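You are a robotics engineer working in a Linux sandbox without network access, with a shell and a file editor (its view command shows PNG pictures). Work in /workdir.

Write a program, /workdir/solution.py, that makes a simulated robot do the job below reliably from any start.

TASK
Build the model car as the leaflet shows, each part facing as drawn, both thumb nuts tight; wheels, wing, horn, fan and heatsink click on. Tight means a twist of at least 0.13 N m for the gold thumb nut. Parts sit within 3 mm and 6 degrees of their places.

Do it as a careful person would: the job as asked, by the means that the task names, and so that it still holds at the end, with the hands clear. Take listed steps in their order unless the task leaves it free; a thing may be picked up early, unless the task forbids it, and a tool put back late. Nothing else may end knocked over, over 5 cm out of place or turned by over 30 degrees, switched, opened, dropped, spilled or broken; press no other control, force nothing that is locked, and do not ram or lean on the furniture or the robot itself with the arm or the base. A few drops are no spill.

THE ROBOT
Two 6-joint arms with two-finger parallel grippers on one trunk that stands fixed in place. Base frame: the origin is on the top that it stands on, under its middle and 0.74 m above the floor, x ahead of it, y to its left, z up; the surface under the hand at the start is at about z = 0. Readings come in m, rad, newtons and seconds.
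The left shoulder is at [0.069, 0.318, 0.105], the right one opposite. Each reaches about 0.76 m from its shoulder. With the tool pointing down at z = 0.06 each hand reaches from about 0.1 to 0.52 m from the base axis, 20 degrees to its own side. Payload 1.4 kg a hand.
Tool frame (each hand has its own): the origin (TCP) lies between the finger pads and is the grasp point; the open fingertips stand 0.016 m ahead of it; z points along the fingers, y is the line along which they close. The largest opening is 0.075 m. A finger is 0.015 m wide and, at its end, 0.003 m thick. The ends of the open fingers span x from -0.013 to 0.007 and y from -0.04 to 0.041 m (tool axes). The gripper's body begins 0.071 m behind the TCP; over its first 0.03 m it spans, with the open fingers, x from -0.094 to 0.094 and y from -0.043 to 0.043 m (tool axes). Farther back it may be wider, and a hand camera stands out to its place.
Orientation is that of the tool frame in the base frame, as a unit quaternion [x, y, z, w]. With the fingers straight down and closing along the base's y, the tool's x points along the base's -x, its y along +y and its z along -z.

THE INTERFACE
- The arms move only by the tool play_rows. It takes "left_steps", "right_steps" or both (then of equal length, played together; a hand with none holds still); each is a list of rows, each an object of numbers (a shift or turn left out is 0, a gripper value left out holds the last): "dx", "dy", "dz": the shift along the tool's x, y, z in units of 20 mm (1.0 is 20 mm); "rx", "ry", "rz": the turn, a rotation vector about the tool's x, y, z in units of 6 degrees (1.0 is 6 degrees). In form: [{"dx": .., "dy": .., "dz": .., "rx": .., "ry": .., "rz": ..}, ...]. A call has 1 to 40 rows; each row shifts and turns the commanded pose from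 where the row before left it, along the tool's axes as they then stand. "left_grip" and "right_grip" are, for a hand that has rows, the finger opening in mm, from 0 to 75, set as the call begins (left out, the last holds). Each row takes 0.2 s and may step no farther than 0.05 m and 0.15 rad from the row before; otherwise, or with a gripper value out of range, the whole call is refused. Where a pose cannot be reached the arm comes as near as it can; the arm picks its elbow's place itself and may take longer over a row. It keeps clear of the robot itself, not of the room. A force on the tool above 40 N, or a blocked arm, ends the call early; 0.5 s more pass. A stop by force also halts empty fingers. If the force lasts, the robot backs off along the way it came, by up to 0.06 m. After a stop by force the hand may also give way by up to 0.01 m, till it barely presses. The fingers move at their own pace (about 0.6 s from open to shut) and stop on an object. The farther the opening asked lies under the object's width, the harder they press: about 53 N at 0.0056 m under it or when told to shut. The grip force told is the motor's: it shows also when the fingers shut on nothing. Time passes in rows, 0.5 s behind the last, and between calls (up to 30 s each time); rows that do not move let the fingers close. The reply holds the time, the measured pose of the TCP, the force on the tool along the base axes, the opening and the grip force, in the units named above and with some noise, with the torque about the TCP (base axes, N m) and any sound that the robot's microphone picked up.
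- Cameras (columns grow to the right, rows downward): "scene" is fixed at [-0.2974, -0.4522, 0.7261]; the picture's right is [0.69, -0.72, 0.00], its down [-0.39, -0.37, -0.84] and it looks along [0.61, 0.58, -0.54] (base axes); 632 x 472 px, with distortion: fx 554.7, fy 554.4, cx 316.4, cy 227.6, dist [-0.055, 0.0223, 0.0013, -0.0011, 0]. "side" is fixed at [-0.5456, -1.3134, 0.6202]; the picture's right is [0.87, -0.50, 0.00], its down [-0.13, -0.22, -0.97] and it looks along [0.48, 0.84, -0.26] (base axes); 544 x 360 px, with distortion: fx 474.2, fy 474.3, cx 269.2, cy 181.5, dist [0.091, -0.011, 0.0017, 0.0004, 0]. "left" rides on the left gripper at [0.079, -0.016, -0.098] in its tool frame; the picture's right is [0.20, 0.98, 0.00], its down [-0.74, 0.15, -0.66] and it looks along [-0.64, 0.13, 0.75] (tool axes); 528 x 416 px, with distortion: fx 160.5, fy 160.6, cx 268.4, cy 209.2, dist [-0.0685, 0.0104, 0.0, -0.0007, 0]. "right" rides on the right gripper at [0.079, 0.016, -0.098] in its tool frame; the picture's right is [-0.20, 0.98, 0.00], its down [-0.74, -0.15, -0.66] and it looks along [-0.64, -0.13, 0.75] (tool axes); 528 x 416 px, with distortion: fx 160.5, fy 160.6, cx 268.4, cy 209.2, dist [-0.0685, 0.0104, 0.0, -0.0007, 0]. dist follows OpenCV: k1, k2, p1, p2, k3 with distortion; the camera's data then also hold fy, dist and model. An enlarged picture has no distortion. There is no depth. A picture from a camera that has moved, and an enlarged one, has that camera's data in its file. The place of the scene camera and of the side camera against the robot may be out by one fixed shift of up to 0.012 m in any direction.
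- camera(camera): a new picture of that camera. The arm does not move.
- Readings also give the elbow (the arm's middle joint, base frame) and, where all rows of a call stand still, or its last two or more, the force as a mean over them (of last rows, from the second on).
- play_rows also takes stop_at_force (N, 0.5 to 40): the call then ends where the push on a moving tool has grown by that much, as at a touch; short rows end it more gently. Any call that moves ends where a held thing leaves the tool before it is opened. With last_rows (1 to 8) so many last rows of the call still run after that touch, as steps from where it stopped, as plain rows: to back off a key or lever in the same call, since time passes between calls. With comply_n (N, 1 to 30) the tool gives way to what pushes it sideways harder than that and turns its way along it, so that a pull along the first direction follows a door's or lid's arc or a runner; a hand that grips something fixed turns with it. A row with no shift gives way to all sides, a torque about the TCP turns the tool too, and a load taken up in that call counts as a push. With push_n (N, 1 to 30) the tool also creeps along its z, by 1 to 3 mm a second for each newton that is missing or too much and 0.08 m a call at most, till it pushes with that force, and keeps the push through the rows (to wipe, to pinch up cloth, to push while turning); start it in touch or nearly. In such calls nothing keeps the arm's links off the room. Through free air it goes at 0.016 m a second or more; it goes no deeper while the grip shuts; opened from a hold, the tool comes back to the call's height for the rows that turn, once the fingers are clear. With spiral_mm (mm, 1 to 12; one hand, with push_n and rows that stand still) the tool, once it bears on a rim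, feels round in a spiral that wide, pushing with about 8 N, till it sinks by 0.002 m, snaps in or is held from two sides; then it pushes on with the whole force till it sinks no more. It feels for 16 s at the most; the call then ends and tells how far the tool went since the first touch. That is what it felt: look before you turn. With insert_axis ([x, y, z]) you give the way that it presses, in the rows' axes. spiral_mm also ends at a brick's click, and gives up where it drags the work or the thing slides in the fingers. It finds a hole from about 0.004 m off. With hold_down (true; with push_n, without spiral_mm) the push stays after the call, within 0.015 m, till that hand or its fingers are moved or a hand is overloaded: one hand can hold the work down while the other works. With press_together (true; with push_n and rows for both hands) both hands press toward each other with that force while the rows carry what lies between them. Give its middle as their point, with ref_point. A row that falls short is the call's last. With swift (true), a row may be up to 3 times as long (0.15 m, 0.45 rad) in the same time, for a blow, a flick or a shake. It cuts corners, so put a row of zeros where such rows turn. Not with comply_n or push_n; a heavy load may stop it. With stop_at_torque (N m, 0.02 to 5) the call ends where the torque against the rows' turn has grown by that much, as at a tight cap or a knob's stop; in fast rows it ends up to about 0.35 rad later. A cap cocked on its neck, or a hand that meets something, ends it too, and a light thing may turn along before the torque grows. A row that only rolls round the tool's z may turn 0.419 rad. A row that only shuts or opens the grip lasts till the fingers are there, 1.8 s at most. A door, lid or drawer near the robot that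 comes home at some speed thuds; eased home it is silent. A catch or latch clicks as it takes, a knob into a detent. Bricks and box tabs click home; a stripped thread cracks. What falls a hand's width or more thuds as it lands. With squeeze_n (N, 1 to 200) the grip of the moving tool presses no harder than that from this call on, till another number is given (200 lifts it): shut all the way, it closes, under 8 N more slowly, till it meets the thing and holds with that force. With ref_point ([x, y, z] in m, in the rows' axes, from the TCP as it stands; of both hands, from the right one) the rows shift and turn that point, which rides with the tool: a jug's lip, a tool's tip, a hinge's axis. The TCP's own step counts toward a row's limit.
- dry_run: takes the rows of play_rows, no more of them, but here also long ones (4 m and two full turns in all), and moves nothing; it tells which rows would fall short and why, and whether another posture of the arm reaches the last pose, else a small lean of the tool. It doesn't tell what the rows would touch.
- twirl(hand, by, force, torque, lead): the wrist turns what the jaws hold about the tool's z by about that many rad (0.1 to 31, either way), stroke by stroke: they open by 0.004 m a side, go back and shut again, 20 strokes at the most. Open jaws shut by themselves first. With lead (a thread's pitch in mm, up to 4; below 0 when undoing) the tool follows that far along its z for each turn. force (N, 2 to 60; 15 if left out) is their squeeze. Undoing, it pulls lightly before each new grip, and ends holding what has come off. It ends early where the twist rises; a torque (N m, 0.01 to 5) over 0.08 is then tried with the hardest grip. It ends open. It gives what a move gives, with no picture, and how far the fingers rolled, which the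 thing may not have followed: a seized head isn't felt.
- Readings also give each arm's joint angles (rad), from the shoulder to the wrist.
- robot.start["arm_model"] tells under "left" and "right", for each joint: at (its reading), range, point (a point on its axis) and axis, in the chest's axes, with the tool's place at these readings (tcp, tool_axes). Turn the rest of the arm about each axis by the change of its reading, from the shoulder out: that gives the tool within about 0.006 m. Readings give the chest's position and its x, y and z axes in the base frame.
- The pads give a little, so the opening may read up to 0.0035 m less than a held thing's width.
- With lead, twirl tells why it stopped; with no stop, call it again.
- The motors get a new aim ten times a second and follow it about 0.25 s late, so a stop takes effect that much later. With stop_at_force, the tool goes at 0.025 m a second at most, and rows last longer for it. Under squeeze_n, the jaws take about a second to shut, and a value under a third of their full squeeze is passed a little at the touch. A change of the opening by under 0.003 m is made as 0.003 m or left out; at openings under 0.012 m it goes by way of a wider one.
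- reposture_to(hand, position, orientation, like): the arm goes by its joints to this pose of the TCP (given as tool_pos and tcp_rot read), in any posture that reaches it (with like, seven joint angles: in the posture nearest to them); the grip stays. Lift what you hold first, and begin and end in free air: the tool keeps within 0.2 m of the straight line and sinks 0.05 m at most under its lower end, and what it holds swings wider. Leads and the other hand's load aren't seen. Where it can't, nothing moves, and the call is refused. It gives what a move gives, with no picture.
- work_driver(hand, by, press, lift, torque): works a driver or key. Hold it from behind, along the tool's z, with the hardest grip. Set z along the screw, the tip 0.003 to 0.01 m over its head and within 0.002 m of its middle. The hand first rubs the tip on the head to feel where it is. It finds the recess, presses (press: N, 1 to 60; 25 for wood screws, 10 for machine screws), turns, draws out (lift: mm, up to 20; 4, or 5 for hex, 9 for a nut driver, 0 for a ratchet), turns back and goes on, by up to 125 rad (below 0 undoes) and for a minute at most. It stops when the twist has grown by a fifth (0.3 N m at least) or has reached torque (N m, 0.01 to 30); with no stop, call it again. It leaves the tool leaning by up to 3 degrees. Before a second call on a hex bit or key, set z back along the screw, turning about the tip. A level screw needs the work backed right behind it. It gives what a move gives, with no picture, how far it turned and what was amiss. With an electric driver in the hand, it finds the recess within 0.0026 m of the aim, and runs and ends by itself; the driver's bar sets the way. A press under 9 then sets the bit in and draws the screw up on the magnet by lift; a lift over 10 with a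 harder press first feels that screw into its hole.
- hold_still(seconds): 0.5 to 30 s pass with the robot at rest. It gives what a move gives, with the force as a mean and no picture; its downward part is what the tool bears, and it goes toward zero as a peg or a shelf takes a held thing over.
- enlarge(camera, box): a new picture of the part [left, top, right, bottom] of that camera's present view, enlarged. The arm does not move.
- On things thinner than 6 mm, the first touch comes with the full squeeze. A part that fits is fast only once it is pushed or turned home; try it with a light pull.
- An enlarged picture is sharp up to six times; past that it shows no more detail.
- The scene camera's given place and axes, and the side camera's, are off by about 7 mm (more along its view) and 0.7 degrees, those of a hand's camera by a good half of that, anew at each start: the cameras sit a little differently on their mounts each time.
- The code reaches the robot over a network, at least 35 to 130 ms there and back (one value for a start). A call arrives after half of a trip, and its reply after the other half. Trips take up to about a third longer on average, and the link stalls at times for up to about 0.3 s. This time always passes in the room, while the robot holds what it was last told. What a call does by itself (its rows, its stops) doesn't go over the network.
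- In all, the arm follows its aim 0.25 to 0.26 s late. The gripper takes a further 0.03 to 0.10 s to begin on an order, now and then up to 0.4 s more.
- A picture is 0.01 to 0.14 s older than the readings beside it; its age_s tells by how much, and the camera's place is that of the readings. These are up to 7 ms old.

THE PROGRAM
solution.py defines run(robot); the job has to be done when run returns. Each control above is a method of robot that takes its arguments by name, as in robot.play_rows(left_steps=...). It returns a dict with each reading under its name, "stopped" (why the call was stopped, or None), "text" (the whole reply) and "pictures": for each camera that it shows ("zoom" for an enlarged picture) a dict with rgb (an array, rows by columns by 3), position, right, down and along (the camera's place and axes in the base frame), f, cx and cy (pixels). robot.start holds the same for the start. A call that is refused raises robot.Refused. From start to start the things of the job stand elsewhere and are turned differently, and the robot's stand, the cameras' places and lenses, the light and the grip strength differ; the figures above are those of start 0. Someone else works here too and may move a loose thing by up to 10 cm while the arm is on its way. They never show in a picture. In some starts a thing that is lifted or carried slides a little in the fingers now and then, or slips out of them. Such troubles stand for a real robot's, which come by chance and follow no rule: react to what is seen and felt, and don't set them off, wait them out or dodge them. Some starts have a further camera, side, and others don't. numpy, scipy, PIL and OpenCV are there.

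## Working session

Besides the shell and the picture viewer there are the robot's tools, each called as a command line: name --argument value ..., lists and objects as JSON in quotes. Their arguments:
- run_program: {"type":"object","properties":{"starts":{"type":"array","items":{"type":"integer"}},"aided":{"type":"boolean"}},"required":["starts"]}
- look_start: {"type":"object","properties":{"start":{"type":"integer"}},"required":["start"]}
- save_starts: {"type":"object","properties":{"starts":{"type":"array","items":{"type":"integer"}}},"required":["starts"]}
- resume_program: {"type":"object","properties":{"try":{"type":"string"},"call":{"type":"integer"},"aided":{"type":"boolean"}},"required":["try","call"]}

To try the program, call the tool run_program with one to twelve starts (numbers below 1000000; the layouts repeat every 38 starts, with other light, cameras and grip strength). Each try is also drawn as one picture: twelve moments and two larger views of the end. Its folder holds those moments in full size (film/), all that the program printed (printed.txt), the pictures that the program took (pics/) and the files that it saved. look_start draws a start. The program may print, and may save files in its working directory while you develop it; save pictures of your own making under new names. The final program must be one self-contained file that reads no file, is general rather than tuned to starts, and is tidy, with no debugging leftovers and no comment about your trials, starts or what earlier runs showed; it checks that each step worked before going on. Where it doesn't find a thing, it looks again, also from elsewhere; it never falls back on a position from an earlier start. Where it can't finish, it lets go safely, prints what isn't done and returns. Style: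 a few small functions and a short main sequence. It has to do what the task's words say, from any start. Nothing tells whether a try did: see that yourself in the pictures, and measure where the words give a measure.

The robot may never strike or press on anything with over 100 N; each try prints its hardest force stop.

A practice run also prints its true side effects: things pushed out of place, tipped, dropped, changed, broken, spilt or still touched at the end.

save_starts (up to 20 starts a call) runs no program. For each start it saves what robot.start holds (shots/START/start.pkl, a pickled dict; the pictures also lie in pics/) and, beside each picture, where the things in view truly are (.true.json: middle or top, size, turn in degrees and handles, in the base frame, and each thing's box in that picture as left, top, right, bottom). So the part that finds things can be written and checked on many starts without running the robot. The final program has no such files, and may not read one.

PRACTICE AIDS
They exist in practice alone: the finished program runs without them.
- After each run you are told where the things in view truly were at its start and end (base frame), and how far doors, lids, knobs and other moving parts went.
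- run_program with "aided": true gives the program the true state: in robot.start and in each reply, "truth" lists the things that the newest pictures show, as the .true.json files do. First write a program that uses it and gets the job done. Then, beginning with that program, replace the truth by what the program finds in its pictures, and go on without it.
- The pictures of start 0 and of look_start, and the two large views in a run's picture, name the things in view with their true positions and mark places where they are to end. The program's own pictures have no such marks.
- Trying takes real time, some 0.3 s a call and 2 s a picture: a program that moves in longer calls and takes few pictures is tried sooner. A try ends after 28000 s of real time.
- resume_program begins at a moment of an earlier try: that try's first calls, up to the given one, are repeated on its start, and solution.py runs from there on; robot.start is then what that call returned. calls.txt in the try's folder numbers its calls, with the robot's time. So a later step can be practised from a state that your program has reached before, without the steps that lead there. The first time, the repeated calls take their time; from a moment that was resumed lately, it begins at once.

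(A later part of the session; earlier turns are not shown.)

```bash
cd /workdir; ls dev/src; wc -l dev/src/*; cat dev/src/80_plan*
```

```text
10_geometry.py
20_kinematics.py
30_models.py
40_vision.py
45_dev.py
50_arm.py
60_cell.py
70_survey.py
80_plan.py
90_handle.py
   221 dev/src/10_geometry.py
    32 dev/src/20_kinematics.py
   160 dev/src/30_models.py
   175 dev/src/40_vision.py
    23 dev/src/45_dev.py
   310 dev/src/50_arm.py
   205 dev/src/60_cell.py
   170 dev/src/70_survey.py
   243 dev/src/80_plan.py
   712 dev/src/90_handle.py
  2251 total
# ---------------------------------------------------------------- choosing grasps

HARD = 14  # the cost from which a grasp is too tight to rely on
SKEWS = 0, -15, 15, -30, 30, -45, 45, 90
ELBOW_ROOM = Body(rod(0, 0, 160, -50, 50, "skip"))  # kept free round a part that is stuck
Hold = namedtuple("Hold", "arm pose grasp width skew steep way seated")  # one end of a move


def strain(q):
    """The cost of postures near the ends of the joints' ranges."""
    return 5 * np.exp((0.04 - np.minimum(q - LOWEST, HIGHEST - q)) / 0.06).sum(-1)


def hand_costs(arm, scene, tools, openings, way, wanted=True, backs=(0,)):
    """What it costs the hand to follow a way (shifts) from each of these poses, and to draw back so far; infinite where it can't."""
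    costs, openings = np.where(wanted, np.zeros(tools.shape[:-2]), np.inf), np.broadcast_to(openings, tools.shape[:-2])
    for offset, back in itertools.product(along(np.array(way, float), 12), backs):
        live = np.isfinite(costs)
        if not live.any():
            break
        q = arm.joints(shift(*offset) @ tools[live] @ shift(z=-back))
        cost, fine = np.full(len(q), np.inf), ~np.isnan(q[:, 0])
        if fine.any():
            room = arm.room(q[fine], scene, openings[live][fine])
            room = (room - np.where(np.arange(room.shape[1]) < arm.balls[:, 4].nonzero()[0].size, 0, 2)).min(1)
            cost[fine] = np.where(room > 0.5, 6 / (np.abs(room) + 0.3) + strain(q[fine]), np.inf)
        costs[live] = np.maximum(costs[live], cost)
    for tool in arm.shunned:
        far, turned = gap(tools, tool)
        costs += 25 * np.exp(-(far / 20) ** 2 - (turned / 20) ** 2)
    return costs


class Stop:
    """A pose of a part, and what each grasp costs there. The open hand comes and goes along its fingers, or if need be from
    above; the part leaves or arrives by the best of some ways (shifts from that pose)."""

    def __init__(self, cell, arm, part, pose, ways, slack, wanted=True):
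        self.arm, self.part, self.pose, self.ways = arm, part, pose, [np.array(way, float) for way in ways]
        scene, tools, openings = cell.scene(arm, part), pose @ part.folds[:, None] @ part.grasps, np.minimum(part.widths + slack, 75)
        empty = hand_costs(arm, scene, tools, openings, ways[0][:1], wanted, (0, 11, 22, 33) if slack else (0,))
        self.steep = np.isinf(empty) & (pose is part.pose and not part.racked)
        empty = np.minimum(empty, 4 + hand_costs(arm, scene, tools, openings, [0 * UP, 33 * UP], self.steep))
        self.table = np.array([np.maximum(empty, hand_costs(arm, scene, tools, part.widths, way, np.isfinite(empty))) + norm(way[1, :2]) / 40
                               for way in self.ways])
        if pose is part.seat:
            elbows = np.nan_to_num(arm.joints(shift(*self.ways[0][-1]) @ tools)[..., 2])
            self.table += 4 * np.exp((0.55 - elbows) / 0.2) + part.blind * (part.slot is None)  # a stretched arm places things poorly
        self.costs = self.table.min((0, 1))

    def hold(self, number):
        part, (way, fold) = self.part, np.unravel_index(self.table[..., number].argmin(), self.table.shape[:2])
        return Hold(self.arm, self.pose @ part.folds[fold], part.grasps[number], part.widths[number], part.skews[number],
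                    self.steep[fold, number], self.ways[way], self.pose is part.seat)


def along(way, spacing):
    return np.concatenate([way[:1]] + [np.linspace(a, b, 2 + int(norm(b - a) / spacing))[1:] for a, b in zip(way, way[1:])])


def ways_out(cell, part):
    """The ways by which a part can be taken off the bench: straight up, or else first sideways."""
    scene, skin, ways = cell.scene(cell.arms[0], part)[1:], carry(part.pose, part.skin), []
    now = clearance(scene, skin, 0).min()

    def room(*leg):
        return clearance(scene, skin + along(np.array(leg), 5)[:, None], 0).min()

    if part.racked or room(0 * UP, 38 * UP) > min(4, now - 0.5):
        return [[0 * UP, 38 * UP]]
    for side in turn("z", rad(range(0, 360, 20)))[:, :3, 0]:
        for out in np.outer(range(10, 130, 10), side) + 2 * UP:
            if room(out - 10 * side, out) < min(2, now - 0.5):
                break
            if room(out, out + 38 * UP) > 6:
                ways.append([0 * UP, out, out + 38 * UP])
                break
    return sorted(ways, key=lambda way: norm(way[1]))[:9]


def cheapest(part, starts, ends):
    """The best of all moves between these stops: its cost, and its two ends."""
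    moves = [(start.costs + end.costs + part.awkward, start, end) for start in starts for end in ends if start.arm is end.arm]
    moves = [(costs.min(), start.hold(costs.argmin()), end.hold(costs.argmin())) for costs, start, end in moves]
    return min(moves, key=lambda move: move[0], default=(np.inf,))


def departures(cell, part):
    if part.pose[2, 3] < 6 and part.pose[2, 2] > 0.95 and not part.racked:
        part.pose = shift(*part.pose[:2, 3]) @ turn("z", np.arctan2(part.pose[1, 0], part.pose[0, 0]))
    ways = ways_out(cell, part)
    return [Stop(cell, arm, part, part.pose, ways, 8) for arm in cell.arms if ways]


def grasp_cost(cell, part):
    return min([(stop.costs + part.awkward).min() for stop in departures(cell, part)], default=np.inf)


def hemmed_in(cell, part):
    """Whether a part will be hard to get at, once the parts before it are on the car."""
    earlier = {other: other.pose for other in cell.parts[:cell.parts.index(part)]}
    for other in earlier:
        other.pose = other.seat
    cost = grasp_cost(cell, part)
    for other in earlier:
        other.pose = earlier[other]
    return cost > HARD


def discomfort(cell, scene, skin):
    """How badly a thing would lie for the hands: too far off, too near an arm's foot, hemmed in, or under the deck."""
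    reach = min(norm(skin.mean(0)[:2] - arm.base[:2, 3]) for arm in cell.arms)
    room = clearance(scene, np.r_[skin, skin * (1, 1, 0) + DECK * UP], 0, 45.0).min()
    return max(0, reach - 430, 220 - reach) / 4 + 45 - room - clearance([(UNDER_DECK, HERE)], skin, 0, 1.0).min() / 2


def outlets(cell, part, *without):
    """Straight pushes along the bench after which a part lies better; the best first, each with how badly it still lies."""
    scene, skin, found = cell.scene(cell.arms[0], part, *without)[1:], carry(part.pose, part.skin), []
    least, now = min(3, clearance(scene, skin, 0).min() - 0.5), discomfort(cell, scene, skin)
    for direction in turn("z", rad(np.arange(0, 360, 15)))[:, :3, 0]:
        best = now
        for push in np.outer(range(20, 141, 20), direction):
            if clearance(scene, np.r_[skin + push - 10 * direction, skin + push], 0).min() < least:
                break
            cost = discomfort(cell, scene, skin + push) + norm(push) / 20
            if cost < best - 3:
                best = cost
                found.append((cost, push))
    return sorted(found, key=lambda outlet: outlet[0])


def stances():
    """Ways to hold the strap for a push along x: lying with an edge ahead, or as a paddle with a face or its end ahead.
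    Each has a cost, a slant against the push, the strap's pose, and the way by which it can be slipped in."""
    for slant, side, beyond in itertools.product(rad([0, -22, 22]), (1, -1), (8, 16, 35)):
        yield 8 * abs(slant) + 60 / beyond, slant, shift(0, side * (69 - beyond), 4), (0, side, 0)
    for rise, lean, flip in itertools.product(rad([45, 60, 75, 90, 115, 140, 165, 180]), rad([0, -12, 12, -28, 28, -50, 50]), (0, np.pi)):
        pose = turn("x", lean) @ turn("y", -rise) @ turn("z", -np.pi / 2) @ turn("y", flip) @ shift(0, 60.5, -2)
        if rise < 2.5 or not lean:
            yield 7 + 4 * abs(rise - 1.7) + 4 * abs(lean), 0, shift(z=5.5 + 6 * np.sin(rise)) @ pose, (-1, 0, 0)


def stroke(scene, skin, strap, push, slant, stance, out, margin):
    """The strap's last pose in a stroke against a thing, and its way back from there; None if it would hit something else."""
    frame, blade = shift(*skin.mean(0)[:2]) @ turn("z", np.arctan2(push[1], push[0]) + slant), carry(stance, strap.skin)
    behind = carry(inv(frame), skin)[:, 0].min() - blade[blade[:, 2] < skin[:, 2].max() + 3, 0].max() - 4 - margin / 1.5
    blade, end = carry(frame @ shift(behind), blade), push + 5 * unit(push)
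    if any(clearance(scene, blade + along(np.array([end, 0 * end]), pace)[:, None], 0, 3.0).min() < 2 for pace in (200, 8)):
        return None
    for entry in np.outer([0, 40, 80, 120], frame[:3, :3] @ out):
        way = np.array([end, 0 * end, entry, entry + 45 * UP])
        if clearance(scene, blade + along(way[1:3], 8)[:, None], 0, 3.0).min() < 2:
            return None
        if clearance(scene, blade + along(way[2:], 8)[:, None], 0, 7.0).min() > margin:
            return shift(*end) @ frame @ shift(behind) @ stance, way - end


def plan_stroke(cell, part):
    """The best stroke of the strap against a part: its cost, the push, and the strap's move from where it lies."""
    strap, scene, skin = cell.strap, cell.scene(cell.arms[0], part, cell.strap)[1:], carry(part.pose, part.skin)
    starts, best = departures(cell, strap), (np.inf,)
    trials = [(cost + clumsy + 4 * (6 - margin), push, *stance, margin)
              for (cost, push), (clumsy, *stance), margin in itertools.product(outlets(cell, part, strap), stances(), (6, 2))]
    for cost, push, *stance in sorted(trials, key=lambda trial: trial[0]):
        if cost + 8 > best[0]:
            break
        if found := stroke(scene, skin, strap, push, *stance):
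            ends = [Stop(cell, start.arm, strap, found[0], found[1:], 0, np.isfinite(start.costs)) for start in starts]
            effort, *move = cheapest(strap, starts, ends)
            best = min(best, (cost + effort, push, *move), key=lambda entry: entry[0])
    if np.isfinite(best[0]): log("  stroke", part.name, best[2].arm.name, best[0], "push", best[1], "entry", best[3].way[2] - best[3].way[1], "grasp", best[2].grasp[:3, 3], "axis", best[3].pose[:3, 1], "hand", (best[3].pose @ best[3].grasp)[:3, 2])  #DEV
    return best


def fingertips(tilts, spins=(0,)):
    """Poses of the shut hand with the lowest corner of its fingertips at the origin; and how far each leans."""
    rolls, tilts, spins = (rad(np.ravel(grid)) for grid in np.meshgrid(np.arange(0, 360, 15), tilts, spins))
    turns = turn("z", rolls) @ turn("y", np.pi + tilts) @ turn("z", spins)
    corners = np.array([3, 0, 16]) - np.array([4, 2.9, 0]) * np.sign(turns[:, 2, :3].round(3))
    distinct = (tilts > 0) | (spins == 0)
    return (turns @ shift(*-corners.T))[distinct], tilts[distinct]


def plan_drag(cell, part):
    """The best way to draw a part along under a fingertip: its cost, the push, the arm, and its first pose."""
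    (tips, tilts), best = fingertips([0, 15, 30, 42, 54, 66], range(0, 360, 20)), (np.inf,)
    half, height = np.minimum(part.body.high, -part.body.low)[:2], 50 - cast([(part.body, HERE)], np.array([0, 2, 50]), -UP[None])[0][0]
    tools = shift(*part.pose[:2, 3], height + 2) @ tips
    for arm in cell.arms:
        scene = cell.scene(arm, part)
        live = np.isfinite(hand_costs(arm, scene, tools, 0, [(0, 0, 0), (0, 0, 20)]))
        for cost, push in outlets(cell, part):
            trail = -unit(push) * min(10, 1 / np.abs(unit(push) @ part.pose[:3, :2] / half).max() - 5)
            costs = cost + 12 * height / half.min() + 2 * tilts + hand_costs(arm, scene, shift(*trail) @ tools, 0, [push + 20 * UP, push, 0 * UP], live)
            best = min(best, (costs.min(), push, arm, shift(*trail) @ tools[costs.argmin()]), key=lambda entry: entry[0])
            if cost + 3 + 12 * height / half.min() > best[0]:
                break
    if np.isfinite(best[0]): log("  drag", part.name, best[2].name, best[0], "push", best[1], "z", best[3][:3, 2])  #DEV
    return best


def plan(cell, part, aside):
    """The next move for a part: to its seat if its turn has come and that goes well with one grasp, or else to a better place."""
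    starts = departures(cell, part)
    way = np.outer([part.drop, part.entry + 14], part.seat[:3, 2])
    ends = [Stop(cell, arm, part, part.seat, [way], 5, part.final) for arm in cell.arms]
    best = cheapest(part, starts, ends)
    ideal = min((end.costs + part.awkward).min() for end in ends)
    total, draw, taken = np.inf if aside else best[0], cell.random.normal, cell.scene(cell.arms[0], part)[1:]
    taken += [(ELBOW_ROOM, other.pose) for other in cell.parts if other.stuck and other is not part and not other.placed and other.pose is not None]
    log("  direct", part.name, best[0], "ideal", ideal, np.array([min((s.costs + part.awkward).min() for s in starts if s.arm is a) for a in cell.arms if starts]))  #DEV
    for attempt in range(900 * np.isfinite(ideal)):
        if total < ideal + 6 + attempt / 12 and (attempt == 0 or attempt > 25):
            break
        spot = cell.mounts @ shift(draw(280, 90), draw(cell.random.choice([-480, -230, 0, 0, 0, 230, 480]), 90))
        pose = spot @ turn("z", cell.random.uniform(0, 2 * np.pi)) @ shift(*-part.body.middle[:2])
        if outside(spot[None, :3, 3], NEAR + 30, FAR - 50)[0] or clearance(taken, carry(pose, part.skin), 0, 30.0).min() < min(30, 40 - attempt / 30):
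            continue
        stops = [Stop(cell, arm, part, pose, [[0 * UP, 30 * UP]], 14,
                      np.isfinite([stop.costs for stop in starts + ends if stop.arm is arm]).any(0)) for arm in cell.arms]
        move = cheapest(part, starts, stops)
        if move[0] / 2 + cheapest(part, stops, ends)[0] + 3 < total:
            total, best = move[0] / 2 + cheapest(part, stops, ends)[0] + 3, move
    if not np.isfinite(total):
        raise Impasse(f"no grasp takes the {part.name} to its seat")
    log("  plan", part.name, best[1].arm.name, "total", total, "seat" if best[2].seated else best[2].pose[:2, 3], "way", best[1].way[-1], "width", best[1].width, "tilt", np.degrees(np.arccos(-best[1].grasp[2, 2])), "skew", best[1].skew * 57.3, "cost", best[0])  #DEV
    return best[1:]


def sound_plan(cell, part, aside):
    """A move at both ends of which the robot's guard lets the hand be."""
    for _ in range(6):
        start, end = plan(cell, part, aside)
        cell.make_way(start.arm)
        barred = [hold.pose @ hold.grasp for hold in (start, end) if not hold.arm.allows(hold.pose @ hold.grasp)]
        if not barred:
            return start, end
        log("  barred")  #DEV
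        start.arm.shunned += barred
    raise Trouble(f"the hands can't get at the {part.name}")
```

```bash
cd /workdir; cat dev/src/90_handle*
```

```text
# ---------------------------------------------------------------- taking and placing

CLICKING = 7, 13, 17, 21, 25, 29, 33, 36  # N
TIGHT = 0.22  # N m at the wrist: the 0.13 asked for, and the joint's own friction
Touch = namedtuple("Touch", "cost arm spot tip posture")


def look_in_rack(cell, arm, part):
    """A thin rod shows too little of its distance, so its rack is found first."""
    picture = arm.picture(part.slot[:3, 3] + 0.6 * part.body.middle, 80)
    others = [entry for entry in cell.view(arm) if entry[0] is not ROD_RACK]
    cell.rod_rack, _, share = fit(picture, ROD_RACK, cell.rod_rack, spread(3, 3, 1, 0.3, 0.3, 0.6), others, (4, 2, 1))
    log("  rack", share, carry(cell.rod_rack, [part.slot[:3, 3]])[0] - part.slot[:3, 3])  #DEV
    return picture, [cell.rod_rack @ part.slot @ turn("x", lean) for lean in rad([0, 3])], spread(0.4, 0.4, 0.2, 2, 2, 0.1)


def look_at(cell, arm, part):
    """Finds a part anew in a close picture. Tells whether it did."""
    if outside(part.middle[None], CHASSIS.low, CHASSIS.high)[0] < 50:
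        cell.sight(arm, arm.picture(part.middle * (0.6, 0.9, 1), 130))
    if part.racked and part.thin:
        picture, guesses, doubt = look_in_rack(cell, arm, part)
    else:
        picture, doubt = arm.picture(part.middle, part.frame), spread(3, 3, 2, 0.4, 0.4, 3)
        guesses = [part.pose] + [pose for _, pose in search(picture, part.body, [part.pose], 10, cell.view(arm, part))]
    others = cell.view(arm, part)
    bare_bench(picture, others)
    fits = [fit(picture, part.body, guess, doubt, others, (3, 2, 1)) for guess in guesses]
    found = [(merit(picture, part, pose, share, others) * (1 - 0.015 * gap(pose, part.pose)[0]), pose) for pose, _, share in fits]
    if not part.racked:
        match, pose = recognise(picture, part, [part.middle], 10, others)
        found.append((match - 0.03, pose))
    match, pose = max(found, key=lambda entry: entry[0])
    log("  look", part.name, np.array([f[0] for f in found]), step_of(inv(part.pose) @ pose) * DEG, "at", step_of(pose) * DEG); show("look " + part.name, picture, part.body, pose, others)  #DEV
    shown = showing(picture, part, part.pose, others)[2]
    if match > 0.2 * min(1, 0.4 + shown) and shown > 0.15:
        part.pose = min(pose @ part.folds, key=lambda folded: gap(folded, part.pose)[1])
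        return True
    if shown > 0.5 and not part.racked:
        part.lose(part.middle)
        raise Trouble(f"the {part.name} is not where it was")
    return False


def overlap(part, grasp):
    """How deep in a part the fingertips' pads lie."""
    return -clearance([(part.body, inv(grasp))], np.array([(3, 0, 11), (1, 0, 5)]), 0).min()


def look_in_hand(cell, arm, doubt, picture=None):
    """Finds how the hand holds its load; if that isn't as it was, the load may have slid between the fingers.
    Gives the share of its edges that were found."""
    part, into_part = arm.load, adjoint(arm.grasp)
    picture = picture or arm.picture(carry(arm.tool @ inv(arm.grasp), [part.body.middle])[0], part.frame)
    tool, others = picture.pose @ inv(arm.mount), cell.view(arm, part)

    def trial(slip, doubt):
        return fit(picture, part.body, tool @ slip @ inv(arm.grasp), into_part @ doubt @ into_part.T, others, (4, 2, 1))[::2]

    pose, share = trial(HERE, doubt)
    for needed, reaches, angles, askew in (0.6, (-4, 0, 4), (-10, 0, 10), 0.5), (0.33, (-9, 0, 9), (-40, -22, 0, 22, 40), 4):
        if share < needed:
            slips = [shift(x, 0, z) @ turn("y", rad(angle)) for x in reaches for z in (*reaches, 2 * reaches[2]) for angle in angles]
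            slid = max((trial(slip, spread(3, 0.3, 3, askew, 6, askew)) for slip in slips), key=lambda result: result[1])
            log("  slid?", share, slid[1], step_of(inv(tool) @ slid[0] @ arm.grasp) * DEG)  #DEV
            if slid[1] > max(0.45, share + 0.15) and overlap(part, inv(slid[0]) @ tool) > -6:
                bare_bench(picture, others)
                log("  merits", merit(picture, part, *slid, others), merit(picture, part, pose, share, others))  #DEV
                pose, share = slid if merit(picture, part, *slid, others) > 1.4 * merit(picture, part, pose, share, others) else (pose, share)
    if arm.felt:
        ray = (pose - picture.pose)[:3, 3]
        pose = shift(*arm.felt * unit(ray) - ray) @ pose
    log("  in hand", share, step_of(inv(tool) @ pose @ arm.grasp) * DEG); show("hand " + part.name, picture, part.body, pose, others)  #DEV
    if share > 0.3:
        arm.grasp = inv(pose) @ tool
    return share


def reach_round(cell, part, hold):
    """Puts the open fingers round a part, with two looks at it on the way. Tells whether it was seen."""
    arm, part.pose, tool = hold.arm, hold.pose, hold.pose @ hold.grasp
    out = UP if hold.steep else -tool[:3, 2]
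    backs = shift(*np.outer(out @ tool[:3, :3], np.arange(0, 34, 3)))

    def room(scene, opening):
        return arm.room(arm.joints(part.pose @ hold.grasp @ backs, -0.02), scene, opening).min(1)

    def look():
        seen = look_at(cell, arm, part)
        if max(gap(part.pose, hold.pose)) > 14 or not room(cell.scene(arm, part)[1:], opening).min() > -0.5:
            log("  moved", np.array(gap(part.pose, hold.pose)), room(cell.scene(arm, part)[1:], opening).min())  #DEV
            raise Trouble(f"the {part.name} doesn't lie as it seemed to")
        return seen

    opening = max(np.minimum(hold.width + np.array([24, 18, 13, 8]), 75), key=lambda wide: min(4, room(cell.scene(arm, part)[1:], wide).min()))
    clear = np.min([room([(part.body, part.pose)], max(0, hold.width + more)) for more in (-12, -4, 4)], 0) > 4
    near = hold.grasp @ backs[np.argmax(clear) if clear.any() else -1]
    cell.approach(arm, tool @ backs[-1], out, opening)
    seen = look()
    arm.ease(part.pose @ near)
    seen |= look()
    arm.settle(part.pose @ near, 1.2, 4, out)
    arm.ease(part.pose @ hold.grasp)
    return seen


def check_hold(cell, arm, hold):
    """Makes sure that the load is in the hand about as planned; one taken askew may have turned any way."""
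    part, pose = arm.load, arm.tool @ inv(arm.grasp)
    if hold.skew and pose[2, 3] < 10:
        middle = carry(pose, [part.body.middle])[0]
        picture, others = arm.picture(middle, part.frame + 8), cell.view(arm, part)
        bare_bench(picture, others)
        match, found = recognise(picture, part, [middle], 14, others)
        log("  askew", match, step_of(inv(pose) @ found) * DEG if match else "", hold.skew * 57.3); show("askew", picture, part.body if match else None, found, others)  #DEV
        arm.grasp = inv(found) @ arm.tool if match > 0.2 else arm.grasp
    if 0 < look_in_hand(cell, arm, spread(1.5, 0.5, 1.5, 0.7, 2, 0.7)) < 0.2:
        arm.shunned.append(hold.pose @ hold.grasp)
        raise Trouble(f"the {part.name} sits badly in the fingers")


def pick(cell, part, hold):
    """Takes a part off the bench. The closing fingers square it up and bring it to their middle."""
    arm, seen = hold.arm, reach_round(cell, part, hold)
    opening = arm.opening
    arm.grip(0)
    log("  gripped", arm.width, "of", hold.width, "opening", opening, (arm.tool - part.pose @ hold.grasp)[:3, 3])  #DEV
    if not (part.widths.min() if hold.skew else hold.width) - 4 < arm.width < hold.width + 2:
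        arm.grip(opening)
        arm.shunned.append(hold.pose @ hold.grasp)
        if not (seen and part.racked):
            part.lose(part.middle)
        raise Trouble(f"the fingers missed the {part.name}")
    arm.grasp = hold.grasp @ motion(step_of(inv(part.pose @ hold.grasp) @ arm.tool) * (1, 0, 1, 0, 1, 0))
    arm.load, arm.held, part.placed, start = part, arm.width, False, arm.tool
    arm.felt = gap(inv(arm.grasp), arm.mount)[0] if part.thin else None
    for offset in hold.way[1:-1]:
        arm.ease(shift(*offset) @ start)
    if hold.skew or len(hold.way) > 2:
        check_hold(cell, arm, hold)
    arm.slide(shift(*hold.way[-1]) @ start)
    check_hold(cell, arm, hold)


def creep(arm, direction, force, **options):
    """Creeps along a direction of the world till the tool pushes with that force."""
    ahead = links(arm.line(shift(*direction) @ arm.tool, 10)[-1])[3]
    axis = unit((inv(arm.command) @ (ahead - links(arm.posture)[3]))[:3, 3])
    before = arm.tool  #DEV
    arm.play([solve(arm.command)] * 3, push_n=force, insert_axis=list(axis), **options)
    log("  crept", force, options, "moved", (arm.tool - before)[:3, 3], "F", arm.reply[arm.name + "_contact_force"])  #DEV


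def press(arm, point, direction, forces):
    """Presses with one force after the other, till something snaps in or the hand slips away; then eases off."""
    start = arm.tool
    for force in forces:
        ran, moved = arm.bear(point, force * direction), (arm.tool - start)[:3, 3]
        log("  bore", force, "moved", moved, gap(arm.tool, start)[1], "F", arm.reply[arm.name + "_contact_force"])  #DEV
        if arm.snapped or not ran or moved @ direction > 6 + 0.25 * force or norm(np.cross(moved, direction)) > 3 + 0.2 * force:
            break
    while force > 8:
        force = max(4, force - 12)
        arm.bear(point, force * direction)


def measure(cell, arm, target):
    """Looks at the load and the car in one picture; tells how the load lies off a pose."""
    if gap(arm.command, arm.reading)[0] > 3 or norm(arm.reply[arm.name + "_contact_force"]) > 7:
        arm.restate(arm.reading)
    picture = arm.picture(target[:3, 3] + target[:3, 2] * arm.load.entry, 70)
    cell.sight(arm, picture)
    look_in_hand(cell, arm, spread(0.7, 0.3, 0.7, 0.5, 1, 0.5), picture)
    return step_of(inv(target) @ arm.tool @ inv(arm.grasp))


def look_from_aside(cell, arm, part):
    """Takes the camera to where it sees a part from another side."""
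    point = np.r_[part.middle[:2], carry(part.pose, part.body.corners)[:, 2].max() + 1]

    def bearing(q):
        return unit((arm.frames(q)[3] @ arm.mount)[:3, 3] - point)

    before = bearing(arm.q)
    cell.withdraw(arm, UP)
    views = [q for q, seen in cell.viewpoints(arm, point[None], (110, 190), 0) if seen[0]]
    for q in sorted(views, key=lambda q: 10 * max(0.6, bearing(q) @ before) + norm(q - arm.q))[:3]:
        with suppress(Trouble):
            return cell.travel(arm, q)


def match_views(part, views, pose, doubt):
    """Fits a part to several pictures. Gives how well it then matches them all, its pose, and the share of its edges found."""
    for picture, others in views:
        pose, told, _ = fit(picture, part.body, pose, doubt, others, (3, 2, 1))
        doubt = inv(inv(doubt) + told)
    shares = [fit(picture, part.body, pose, JITTER, others, (1,))[2] for picture, others in views]
    return sum(share * (0.05 + likeness(picture, part, pose, others)) for share, (picture, others) in zip(shares, views)), pose, max(shares)


def inspect(cell, arm, part, height):
    """Finds how a part that has been let go lies off its seat; from a second side too, unless it is down to that height."""
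    views, seat = [], min(part.seat @ part.folds, key=lambda folded: gap(folded, part.pose)[1])
    trials = [(guess, spread(0.7, 0.7, 3, 2, 2, 2), 1) for guess in (part.pose, seat, seat @ shift(z=part.entry / 2))]
    trials += [(seat, spread(0.7, 0.7, 0.7, 1, 1, 1.5), 1.1)] * (part.fastening != "thread")
    for again in False, True:
        if again:
            look_from_aside(cell, arm, part)
        picture = arm.picture(part.middle, 70)
        cell.sight(arm, picture)
        views.insert(0, (picture, cell.view(arm, part)))
        bare_bench(*views[0])
        results = [(benefit, *match_views(part, views, guess, doubt)) for guess, doubt, benefit in trials]
        _, _, pose, share = max(results, key=lambda result: result[0] * result[1])
        off = step_of(inv(seat) @ pose)
        log("  INSPECT", part.name, np.array([f[1] for f in results]), share, off * DEG); show("seated " + part.name, picture, part.body, pose, views[0][1])  #DEV
        if share > 0.25 and norm(off[:2]) < 2.5 and off[2] < height and norm(off[3:5]) < rad(10 if part.fastening else 4):
            break
    if share < 0.25:
        part.lose(part.middle)
        raise Trouble(f"the {part.name} is not on its seat")
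    part.pose = pose
    return off


def bring(cell, arm, target, rise):
    cell.withdraw(arm, (0, 0, 1))
    cell.approach(arm, shift(*rise) @ target @ arm.grasp, unit(rise))


def let_go(arm, opening):
    part, arm.load = arm.load, None
    part.pose = arm.tool @ inv(arm.grasp)
    arm.grip(opening)
    arm.restate(arm.reading)


def set_down(cell, hold):
    """Puts the load on the bench."""
    arm, rise = hold.arm, hold.way[-1] - hold.way[-2]
    target = shift(*hold.way[-2]) @ (hold.pose @ hold.grasp @ inv(arm.grasp) if hold.skew else hold.pose)
    bring(cell, arm, target, rise)
    arm.slide(shift(z=4) @ target @ arm.grasp)
    creep(arm, -UP, 3)
    let_go(arm, arm.width + 12)
    cell.back_off(arm)


def line_up(cell, arm, target):
    """Brings the load by sight to just short of where it meets the car."""
    for height, within in (arm.load.entry + 6, 1.5), (arm.load.entry + 2, 0.5):
        measure(cell, arm, target)
        arm.slide(target @ shift(z=height) @ arm.grasp, 5)
        arm.settle(target @ shift(z=height) @ arm.grasp, within, free=target[:3, 2])


def feel_depth(cell, arm, target):
    """A picture tells well in which direction the load lies, but not how far off. So it is set on the brim of its seat,
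    where its height is known."""
    part = arm.load
    for side in 4, -4:
        brim = shift(*side * unit(arm.tool[:3, 1] * (1, 1, 0))) @ target
        line_up(cell, arm, brim)
        arm.slide(brim @ shift(z=part.entry - 5) @ arm.grasp, 2)
        press(arm, brim[:3, 3], -UP, [3])
        off = measure(cell, arm, target)
        ray = (arm.tool @ inv(arm.grasp) - arm.tool @ arm.mount)[:3, 3]
        further = (part.entry - off[2]) / min(-0.1, unit(ray)[2])
        log("  felt", off[:3], "further", further, "ray", unit(ray))  #DEV
        arm.restate(arm.reading)
        arm.slide(shift(z=part.entry + 7 - off[2]) @ arm.tool, 4)
        if -6 < part.entry - off[2] < 4.5:
            arm.felt = norm(ray) + further if unit(ray)[2] < -0.35 else arm.felt
            return


def engage(cell, arm, seat):
    """Lines the load up over its seat and lowers it till it has entered. Tries by sight differ along the line of sight."""
    part, up = arm.load, seat[:3, 2]
    for attempt in range(max(3, part.sighted)):
        if attempt >= part.sighted:
            feel_depth(cell, arm, seat)
        aside = unit(np.cross(up, np.cross(up, (seat - arm.tool @ arm.mount)[:3, 3])))
        target = shift(*aside * (0, 1.7, -1.7, 3.4, -3.4)[attempt] * (attempt < part.sighted)) @ seat
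        line_up(cell, arm, target)
        log("  aligned", step_of(inv(target) @ arm.tool @ inv(arm.grasp)) * DEG)  #DEV
        arm.slide(target @ shift(z=part.entry - 1.5) @ arm.grasp, 2)
        arm.settle(target @ shift(z=part.entry - 1.5) @ arm.grasp, 0.7, 3, up)
< truncated lines 289-391 >
...ms = arm.room(postures[:, fine], cell.scene(arm), 56).min((0, 2))
        costs = tools[fine, 2, 2] + 4 / np.maximum(rooms, 0.01) + strain(postures[0, fine]) + np.abs(asides[fine]) / 4 + 60 * (slants[fine] - rad(10)) ** 2
        choices += [(cost + (arm is not cell.busy), arm, tool) for cost, tool in zip(costs, tools[fine]) if cost < 20]
    if not choices:
        raise Trouble("the hands can't get round the wheel")
    _, arm, tool = min(choices, key=lambda choice: choice[0])
    log("  pinch", arm.name, len(choices), _, tool[:3, 2], np.degrees(arm.joints(tool)))  #DEV
    return arm, tool


def pinch(cell, part):
    """Squeezes a wheel home between one finger on its hub and the other behind the axle's mount. Tells whether it clicked."""
    cell.withdraw(cell.busy, part.seat[:3, 2])
    arm, tool = pinch_pose(cell, part)
    cell.approach(arm, tool @ shift(z=-24), -tool[:3, 2], 56)
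    for height in 24, 10:
        cell.sight(arm, arm.picture(part.seat[:3, 3], 120))
        arm.slide(tool @ shift(z=-height), 6)
        arm.settle(tool @ shift(z=-height), 0.8, 4, tool[:3, 2])
    arm.slide(tool @ shift(z=1.5), 3)
    arm.settle(tool, 0.8, 2, (0, 0, 0))
    log("  at", (arm.tool - tool)[:3, 3]); show("pinch", arm.picture(part.seat[:3, 3], 70))  #DEV
    arm.grip(0)
    log("  pinched", arm.width, (arm.tool - tool)[:3, 3], arm.reply[arm.name + "_grasp_force"]); show("pinch", arm.picture(part.seat[:3, 3], 70))  #DEV
    arm.grip(56)
    arm.slide(tool @ shift(z=-24))
    cell.withdraw(arm, -tool[:3, 2])
    return arm.snapped


def ring(cell, arm, part, height):
    """Postures that turn the hand clockwise round a nut that far over its seat, as far as the wrist goes."""
    postures = arm.joints(part.seat @ turn("z", -rad(np.arange(0, 720, 6))) @ shift(z=height + 19) @ turn("y", np.pi) @ shift(-1))
    fine = np.abs(postures[:, 5]) < rad(108)
    fine[fine] = arm.room(postures[fine], cell.scene(arm, part)[2:], 30).min(1) > 0
    run = max(np.split(np.arange(len(fine)), np.flatnonzero(np.diff(fine)) + 1), key=lambda run: fine[run].sum())
    return postures[run[fine[run]]]


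def wind_back(arm, postures):
    nearest = np.abs(postures[:, 5] - arm.q[5]).argmin()
    arm.slide(arm.frames(postures[nearest])[3])
    arm.play(postures[nearest::-1])


def screw(cell, part):
    """Runs a nut down with light strokes, then turns it with a firm grip till the wrist bears well over the twist asked for."""
    height = (inv(part.seat) @ part.pose)[2, 3]
    arm = max(cell.arms, key=lambda arm: min(len(ring(cell, arm, part, level)) for level in (0, height)) + 7 * (arm is cell.busy))

    def arc(height):
        postures = ring(cell, arm, part, height)
        if len(postures) < 8:
            raise Trouble("there is no room to turn the thumb nut")
        return postures

    cell.withdraw(cell.busy, UP)
    cell.approach(arm, arm.frames(arc(height)[0])[3], UP, 31)
    for stroke in range(22):
        postures = arc(height)
        wind_back(arm, postures)
        arm.settle(arm.frames(postures[0])[3], 0.7, 3)
        height, twists = max(0, inspect(cell, arm, part, 15)[2]), []
        firm = height < 0.45 or stroke > 12
        postures = arc(height - (0.3 if height < 5 else 3))
        arm.grip(0, squeeze_n=50 if firm else 20)
        for chunk in postures[1:, None] if firm else [postures[1:]]:
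            ran = arm.play(chunk)
            twists.append(-np.dot(arm.reply[arm.name + "_ft_torque"], arm.reading[:3, 2]))
            if not ran or sum(twists[-4:]) / 4 > TIGHT or norm((arm.tool - part.seat)[:2, 3]) > 5:
                break
        log("  stroke", stroke, firm, np.array(twists), arm.width)  #DEV
        arm.restate(arm.reading)
        arm.grip(31, squeeze_n=200)
        tight = firm and sum(twists[-4:]) / 4 > TIGHT
        if tight:
            break
    lift_off(cell, arm, UP)
    return tight


def mount(cell, hold):
    """Puts the load on its seat, and clicks it in if that can be done without letting go. Behind the stand the push
    slants toward it, lest the car tips."""
    arm, part, target = hold.arm, hold.arm.load, hold.pose
    bring(cell, arm, target, hold.way[-1])
    checkpoint(cell, "over " + part.name)  #DEV
    engage(cell, arm, target)
    if part.fastening == "click" and not arm.snapped:
        overhang = max(0, STAND_END - target[1, 3])
        press(arm, target[:3, 3], unit(np.array([0, overhang / 150, -1])), CLICKING[:4] if overhang else CLICKING)
    let_go(arm, arm.width + 7)
    part.placed, part.fast = True, arm.snapped
    cell.withdraw(arm, -arm.tool[:3, 2])
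    checkpoint(cell, "placed " + part.name)  #DEV


def secure(cell, part):
    """Checks a part that has been put on its seat; presses, pinches or screws it home if it isn't yet."""
    height = part.entry if part.fastening else 6 if part.thin else 2.3
    off = np.zeros(6) if part.fast else inspect(cell, cell.busy, part, height)
    astray, tilt = norm(off[:2]), np.degrees(norm(off[3:5]))
    if astray > 3.5 or off[2] > part.entry + 1.5 or tilt > 14:
        part.placed = False
        raise Trouble(f"the {part.name} has missed its seat")
    if part.fast or (not part.fastening and off[2] < height and tilt < 4.5):
        part.fitted, part.pose = True, min(part.seat @ part.folds, key=lambda folded: gap(folded, part.pose)[1])
        cell.withdraw(cell.busy, part.seat[:3, 2])
        log("FITTED", part.name)  #DEV
    else:
        part.fast = dict(thread=screw, pinch=pinch).get(part.fastening, poke)(cell, part)


def adapted(cell, hold):
    """The end of a move as it suits the way in which the load really sits in the fingers."""
    arm, part, tool = hold.arm, hold.arm.load, hold.pose @ hold.grasp
    if np.less(gap(arm.grasp, hold.grasp), (5, 7)).all():
        return hold
    tools = hold.pose @ part.folds @ arm.grasp
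    costs = hand_costs(arm, cell.scene(arm), tools, arm.width + 3, hold.way) + gap(tools, tool)[1] / 20
    log("  adapted", np.array(gap(arm.grasp, hold.grasp)), costs.min(), costs.argmin(), overlap(part, arm.grasp))  #DEV
    if np.isinf(costs.min()) or overlap(part, arm.grasp) < -0.5:
        raise Trouble(f"the {part.name} has slid too far in the fingers")
    return hold._replace(pose=hold.pose @ part.folds[costs.argmin()])


def move(cell, part, aside):
    """Carries a part to its seat or to a better place; if that fails twice, back to where it lay."""
    start, end = sound_plan(cell, part, aside)
    pick(cell, part, start)
    for hold in end, end, start:
        try:
            return mount(cell, adapted(cell, hold)) if hold.seated else set_down(cell, hold)
        except Trouble as trouble:
            if not hold.arm.load or hold is start:
                raise
            log("TROUBLE", trouble); checkpoint(cell, "trouble")  #DEV
            print(trouble)
            hold.arm.shunned.append(hold.pose @ hold.grasp)


def drag(cell, part, push, arm, tool):
    """Presses lightly on a part with shut fingers and draws it along the bench."""
    cell.approach(arm, shift(z=20) @ tool, UP, 0)
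    before = part.middle
    look_at(cell, arm, part)
    if norm(part.middle - before) > 12:
        raise Trouble(f"the {part.name} has been moved")
    tool, force = shift(*part.middle - before) @ tool, 2 * unit(push) - 5 * UP
    arm.slide(shift(z=2) @ tool, 5)
    arm.settle(shift(z=2) @ tool, 1, 4)
    arm.slide(shift(z=-7) @ arm.tool, 2)
    arm.bear(fingertip(arm), -5 * UP)
    log("  pressed", (arm.tool - tool)[:3, 3]); show("drag", arm.picture(part.middle, 60))  #DEV
    arm.play([arm.loaded(q, (3.5, 0, 16), force) for q in arm.line(shift(*push) @ arm.tool, 4)])
    log("  dragged", (arm.tool - tool)[:3, 3], push); show("drag", arm.picture(part.middle + push, 60))  #DEV
    part.pose = shift(*(arm.tool - tool)[:2, 3]) @ part.pose
    arm.bear(fingertip(arm), -2 * UP)
    lift_off(cell, arm, UP)


def rake(cell, part, push, start, end):
    """Pushes a part along the bench with the strap, and puts the strap back."""
    arm, targets = start.arm, shift(*end.way[::-1].T) @ end.pose
    cell.make_way(arm)
    if not all(arm.allows(target @ end.grasp) for target in targets):
        arm.shunned.append(end.pose @ end.grasp)
        raise Trouble(f"the {arm.name} arm has no room for that stroke")
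    pick(cell, cell.strap, start)
    try:
        bring(cell, arm, targets[0], UP)
        before = part.middle
        look_at(cell, arm, part)
        log("  rake look", part.middle - before)  #DEV
        if norm(part.middle - before) > 15:
            raise Trouble(f"the {part.name} has been moved")
        if outside(before[None], CHASSIS.low, CHASSIS.high)[0] > 20:
            targets = shift(*(part.middle - before)[:2]) @ targets
        tools = targets @ arm.grasp
        for k in 1, 2, 3:
            if arm.slide(tools[k], 6):
                arm.settle(tools[k], 1.5, 3 * (k < 3), (0, 0, 0))
            log("  rake", k, step_of(inv(targets[k]) @ arm.tool @ inv(arm.grasp)) * DEG); show("rake", arm.picture(part.middle, 110), cell.strap.body, arm.tool @ inv(arm.grasp), cell.view(arm, cell.strap))  #DEV
            if gap(arm.tool, tools[k])[0] > 10:
                arm.shunned.append(end.pose @ end.grasp)
                break
        for tool in tools[k - 1::-1]:
            arm.slide(tool, 6)
        part.pose = shift(*push * (k == 3)) @ part.pose
        look_in_hand(cell, arm, spread(1.5, 0.5, 1.5, 0.7, 4, 0.7))
    finally:
        if arm.load:
            set_down(cell, start)


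def best_shove(cell, part):
    """The best way to shift a part without taking it: with the strap or, if it has a plain top, under a fingertip."""
    shoves = [] if part.fastening else [(drag, *plan_drag(cell, part))]
    shoves += [] if cell.strap.placed or cell.strap.pose is None else [(rake, *plan_stroke(cell, part))]
    return min(shoves if part.pose[2, 3] == 0 else [], key=lambda shove: shove[1], default=(None, np.inf))


def obstacle(cell, part, effort):
    """The loose part nearby, if any, without which a shove would take much less effort."""
    loose = [other for other in cell.parts if other is not part and other.slot is None and other.pose is not None and not other.placed]
    near = sorted((norm(carry(other.pose, other.skin) - part.middle, axis=1).min(), k) for k, other in enumerate(loose))
    best, worst = effort - 10, None
    for other in [loose[k] for far, k in near[:4] if far < 180 and best > 30 and grasp_cost(cell, loose[k]) < HARD + 6]:
        pose, other.pose = other.pose, None
        eased, other.pose = min(best_shove(cell, part)[1], 55), pose
        best, worst = (eased - 3, other) if eased < best else (best, worst)
    return worst


def dislodge(cell, part, aside):
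    """Shifts a part that is hard to get at: by a grasp askew or by a shove. What stands in the way is moved first."""
    part.find_grasps(SKEWS if len(part.folds) < 5 else [0], 3)
    try:
        cost, part.stuck = grasp_cost(cell, part), True
        shove, effort, *details = best_shove(cell, part) if cost > HARD + 6 else (None, np.inf)
        other = obstacle(cell, part, effort) if cost > 2 * HARD else None
        log("  dislodge", part.name, cost, effort, other and other.name)  #DEV
        if other:
            move(cell, other, True)
        elif effort < 3 * cost:
            shove(cell, part, *details)
            part.lose(part.middle)
        elif np.isfinite(cost):
            move(cell, part, aside)
        else:
            part.lose(part.middle)
            raise Impasse(f"the hands can't get at the {part.name}")
    finally:
        part.find_grasps([0], 12)


def recover(cell):
    """Lowers what the hand still holds till it rests on something, lets go, and draws back."""
    arm, part = cell.busy, cell.busy.load
    if part:
        with suppress(Trouble):
            tools = shift(z=-np.arange(0, 400, 3)) @ arm.tool
            rooms = arm.room(arm.joints(tools, -0.02), cell.scene(arm), arm.width, arm.cargo()).min(1)
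            arm.slide(tools[np.argmin(rooms > 3)])
            creep(arm, -UP, 3)
    with suppress(Trouble):
        if arm.load:
            let_go(arm, arm.width + 12)
        elif 3 < arm.width and arm.opening < arm.width - 2:
            arm.grip(arm.width + 9, squeeze_n=200)
        cell.back_off(arm)
    if part and part.pose is not None and not part.racked:
        part.lose(part.middle)


def find_again(cell, part):
    """Looks for a part that has been lost; first in its rack, into which it may have dropped back."""
    if part.slot is not None and norm(part.lost_at - part.slot[:3, 3]) < 150:
        part.pose = part.slot
        look_from_aside(cell, cell.busy, part)
        if look_at(cell, cell.busy, part):
            return
        part.pose = None
    survey(cell, [part], part.lost_at)


def persist(cell, part, aside):
    """Takes the steps that a part needs, one after the other, till it is seen or heard to be fitted; or, ahead of its
    turn, till it lies within easy reach."""
    patience = 12 if aside else 20
    while patience > 0 and not part.fitted:
        try:
            patience -= 1
            for lost in part, cell.strap:
                if lost.pose is None:
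                    find_again(cell, lost)
            if part.placed:
                secure(cell, part)
            elif not part.racked and hemmed_in(cell, part):
                checkpoint(cell, "hard " + part.name)  #DEV
                dislodge(cell, part, aside)
            elif aside:
                part.stuck = False
                return
            else:
                move(cell, part, aside)
        except (Trouble, ValueError, IndexError, ArithmeticError) as trouble:
            log("TROUBLE", trouble, "" if isinstance(trouble, Trouble) else "CRASH " + __import__("traceback").format_exc()); checkpoint(cell, "trouble")  #DEV
            print(trouble)
            patience -= 11 * isinstance(trouble, Impasse)
            recover(cell)


def install(cell, part):
    """Fits a part. Before the car is begun, and before the strap goes onto it, moves aside what would be hard to get at later."""
    if part in (cell.parts[0], cell.strap):
        for later in cell.parts:
            if later.slot is None and not later.fitted and (later.pose is not None or part is cell.strap):
                persist(cell, later, True)
    for arm in cell.arms:
        arm.allow_for_play()
        arm.snapped = False
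    persist(cell, part, False)
    checkpoint(cell, "done " + part.name)  #DEV
    return part.fitted


def run(robot):
    cell = Cell(robot)
    try:
        get_bearings(cell)
        survey(cell, cell.parts)
        checkpoint(cell, "survey")  #DEV
        for part in cell.parts:
            if not install(cell, part):
                break
    except Trouble as trouble:
        print(trouble)
    for arm in cell.arms:
        cell.make_way(arm)
    missing = [part.name for part in cell.parts if not part.fitted]
    print("Not fitted: " + ", ".join(missing) if missing else "The car is built.")
```

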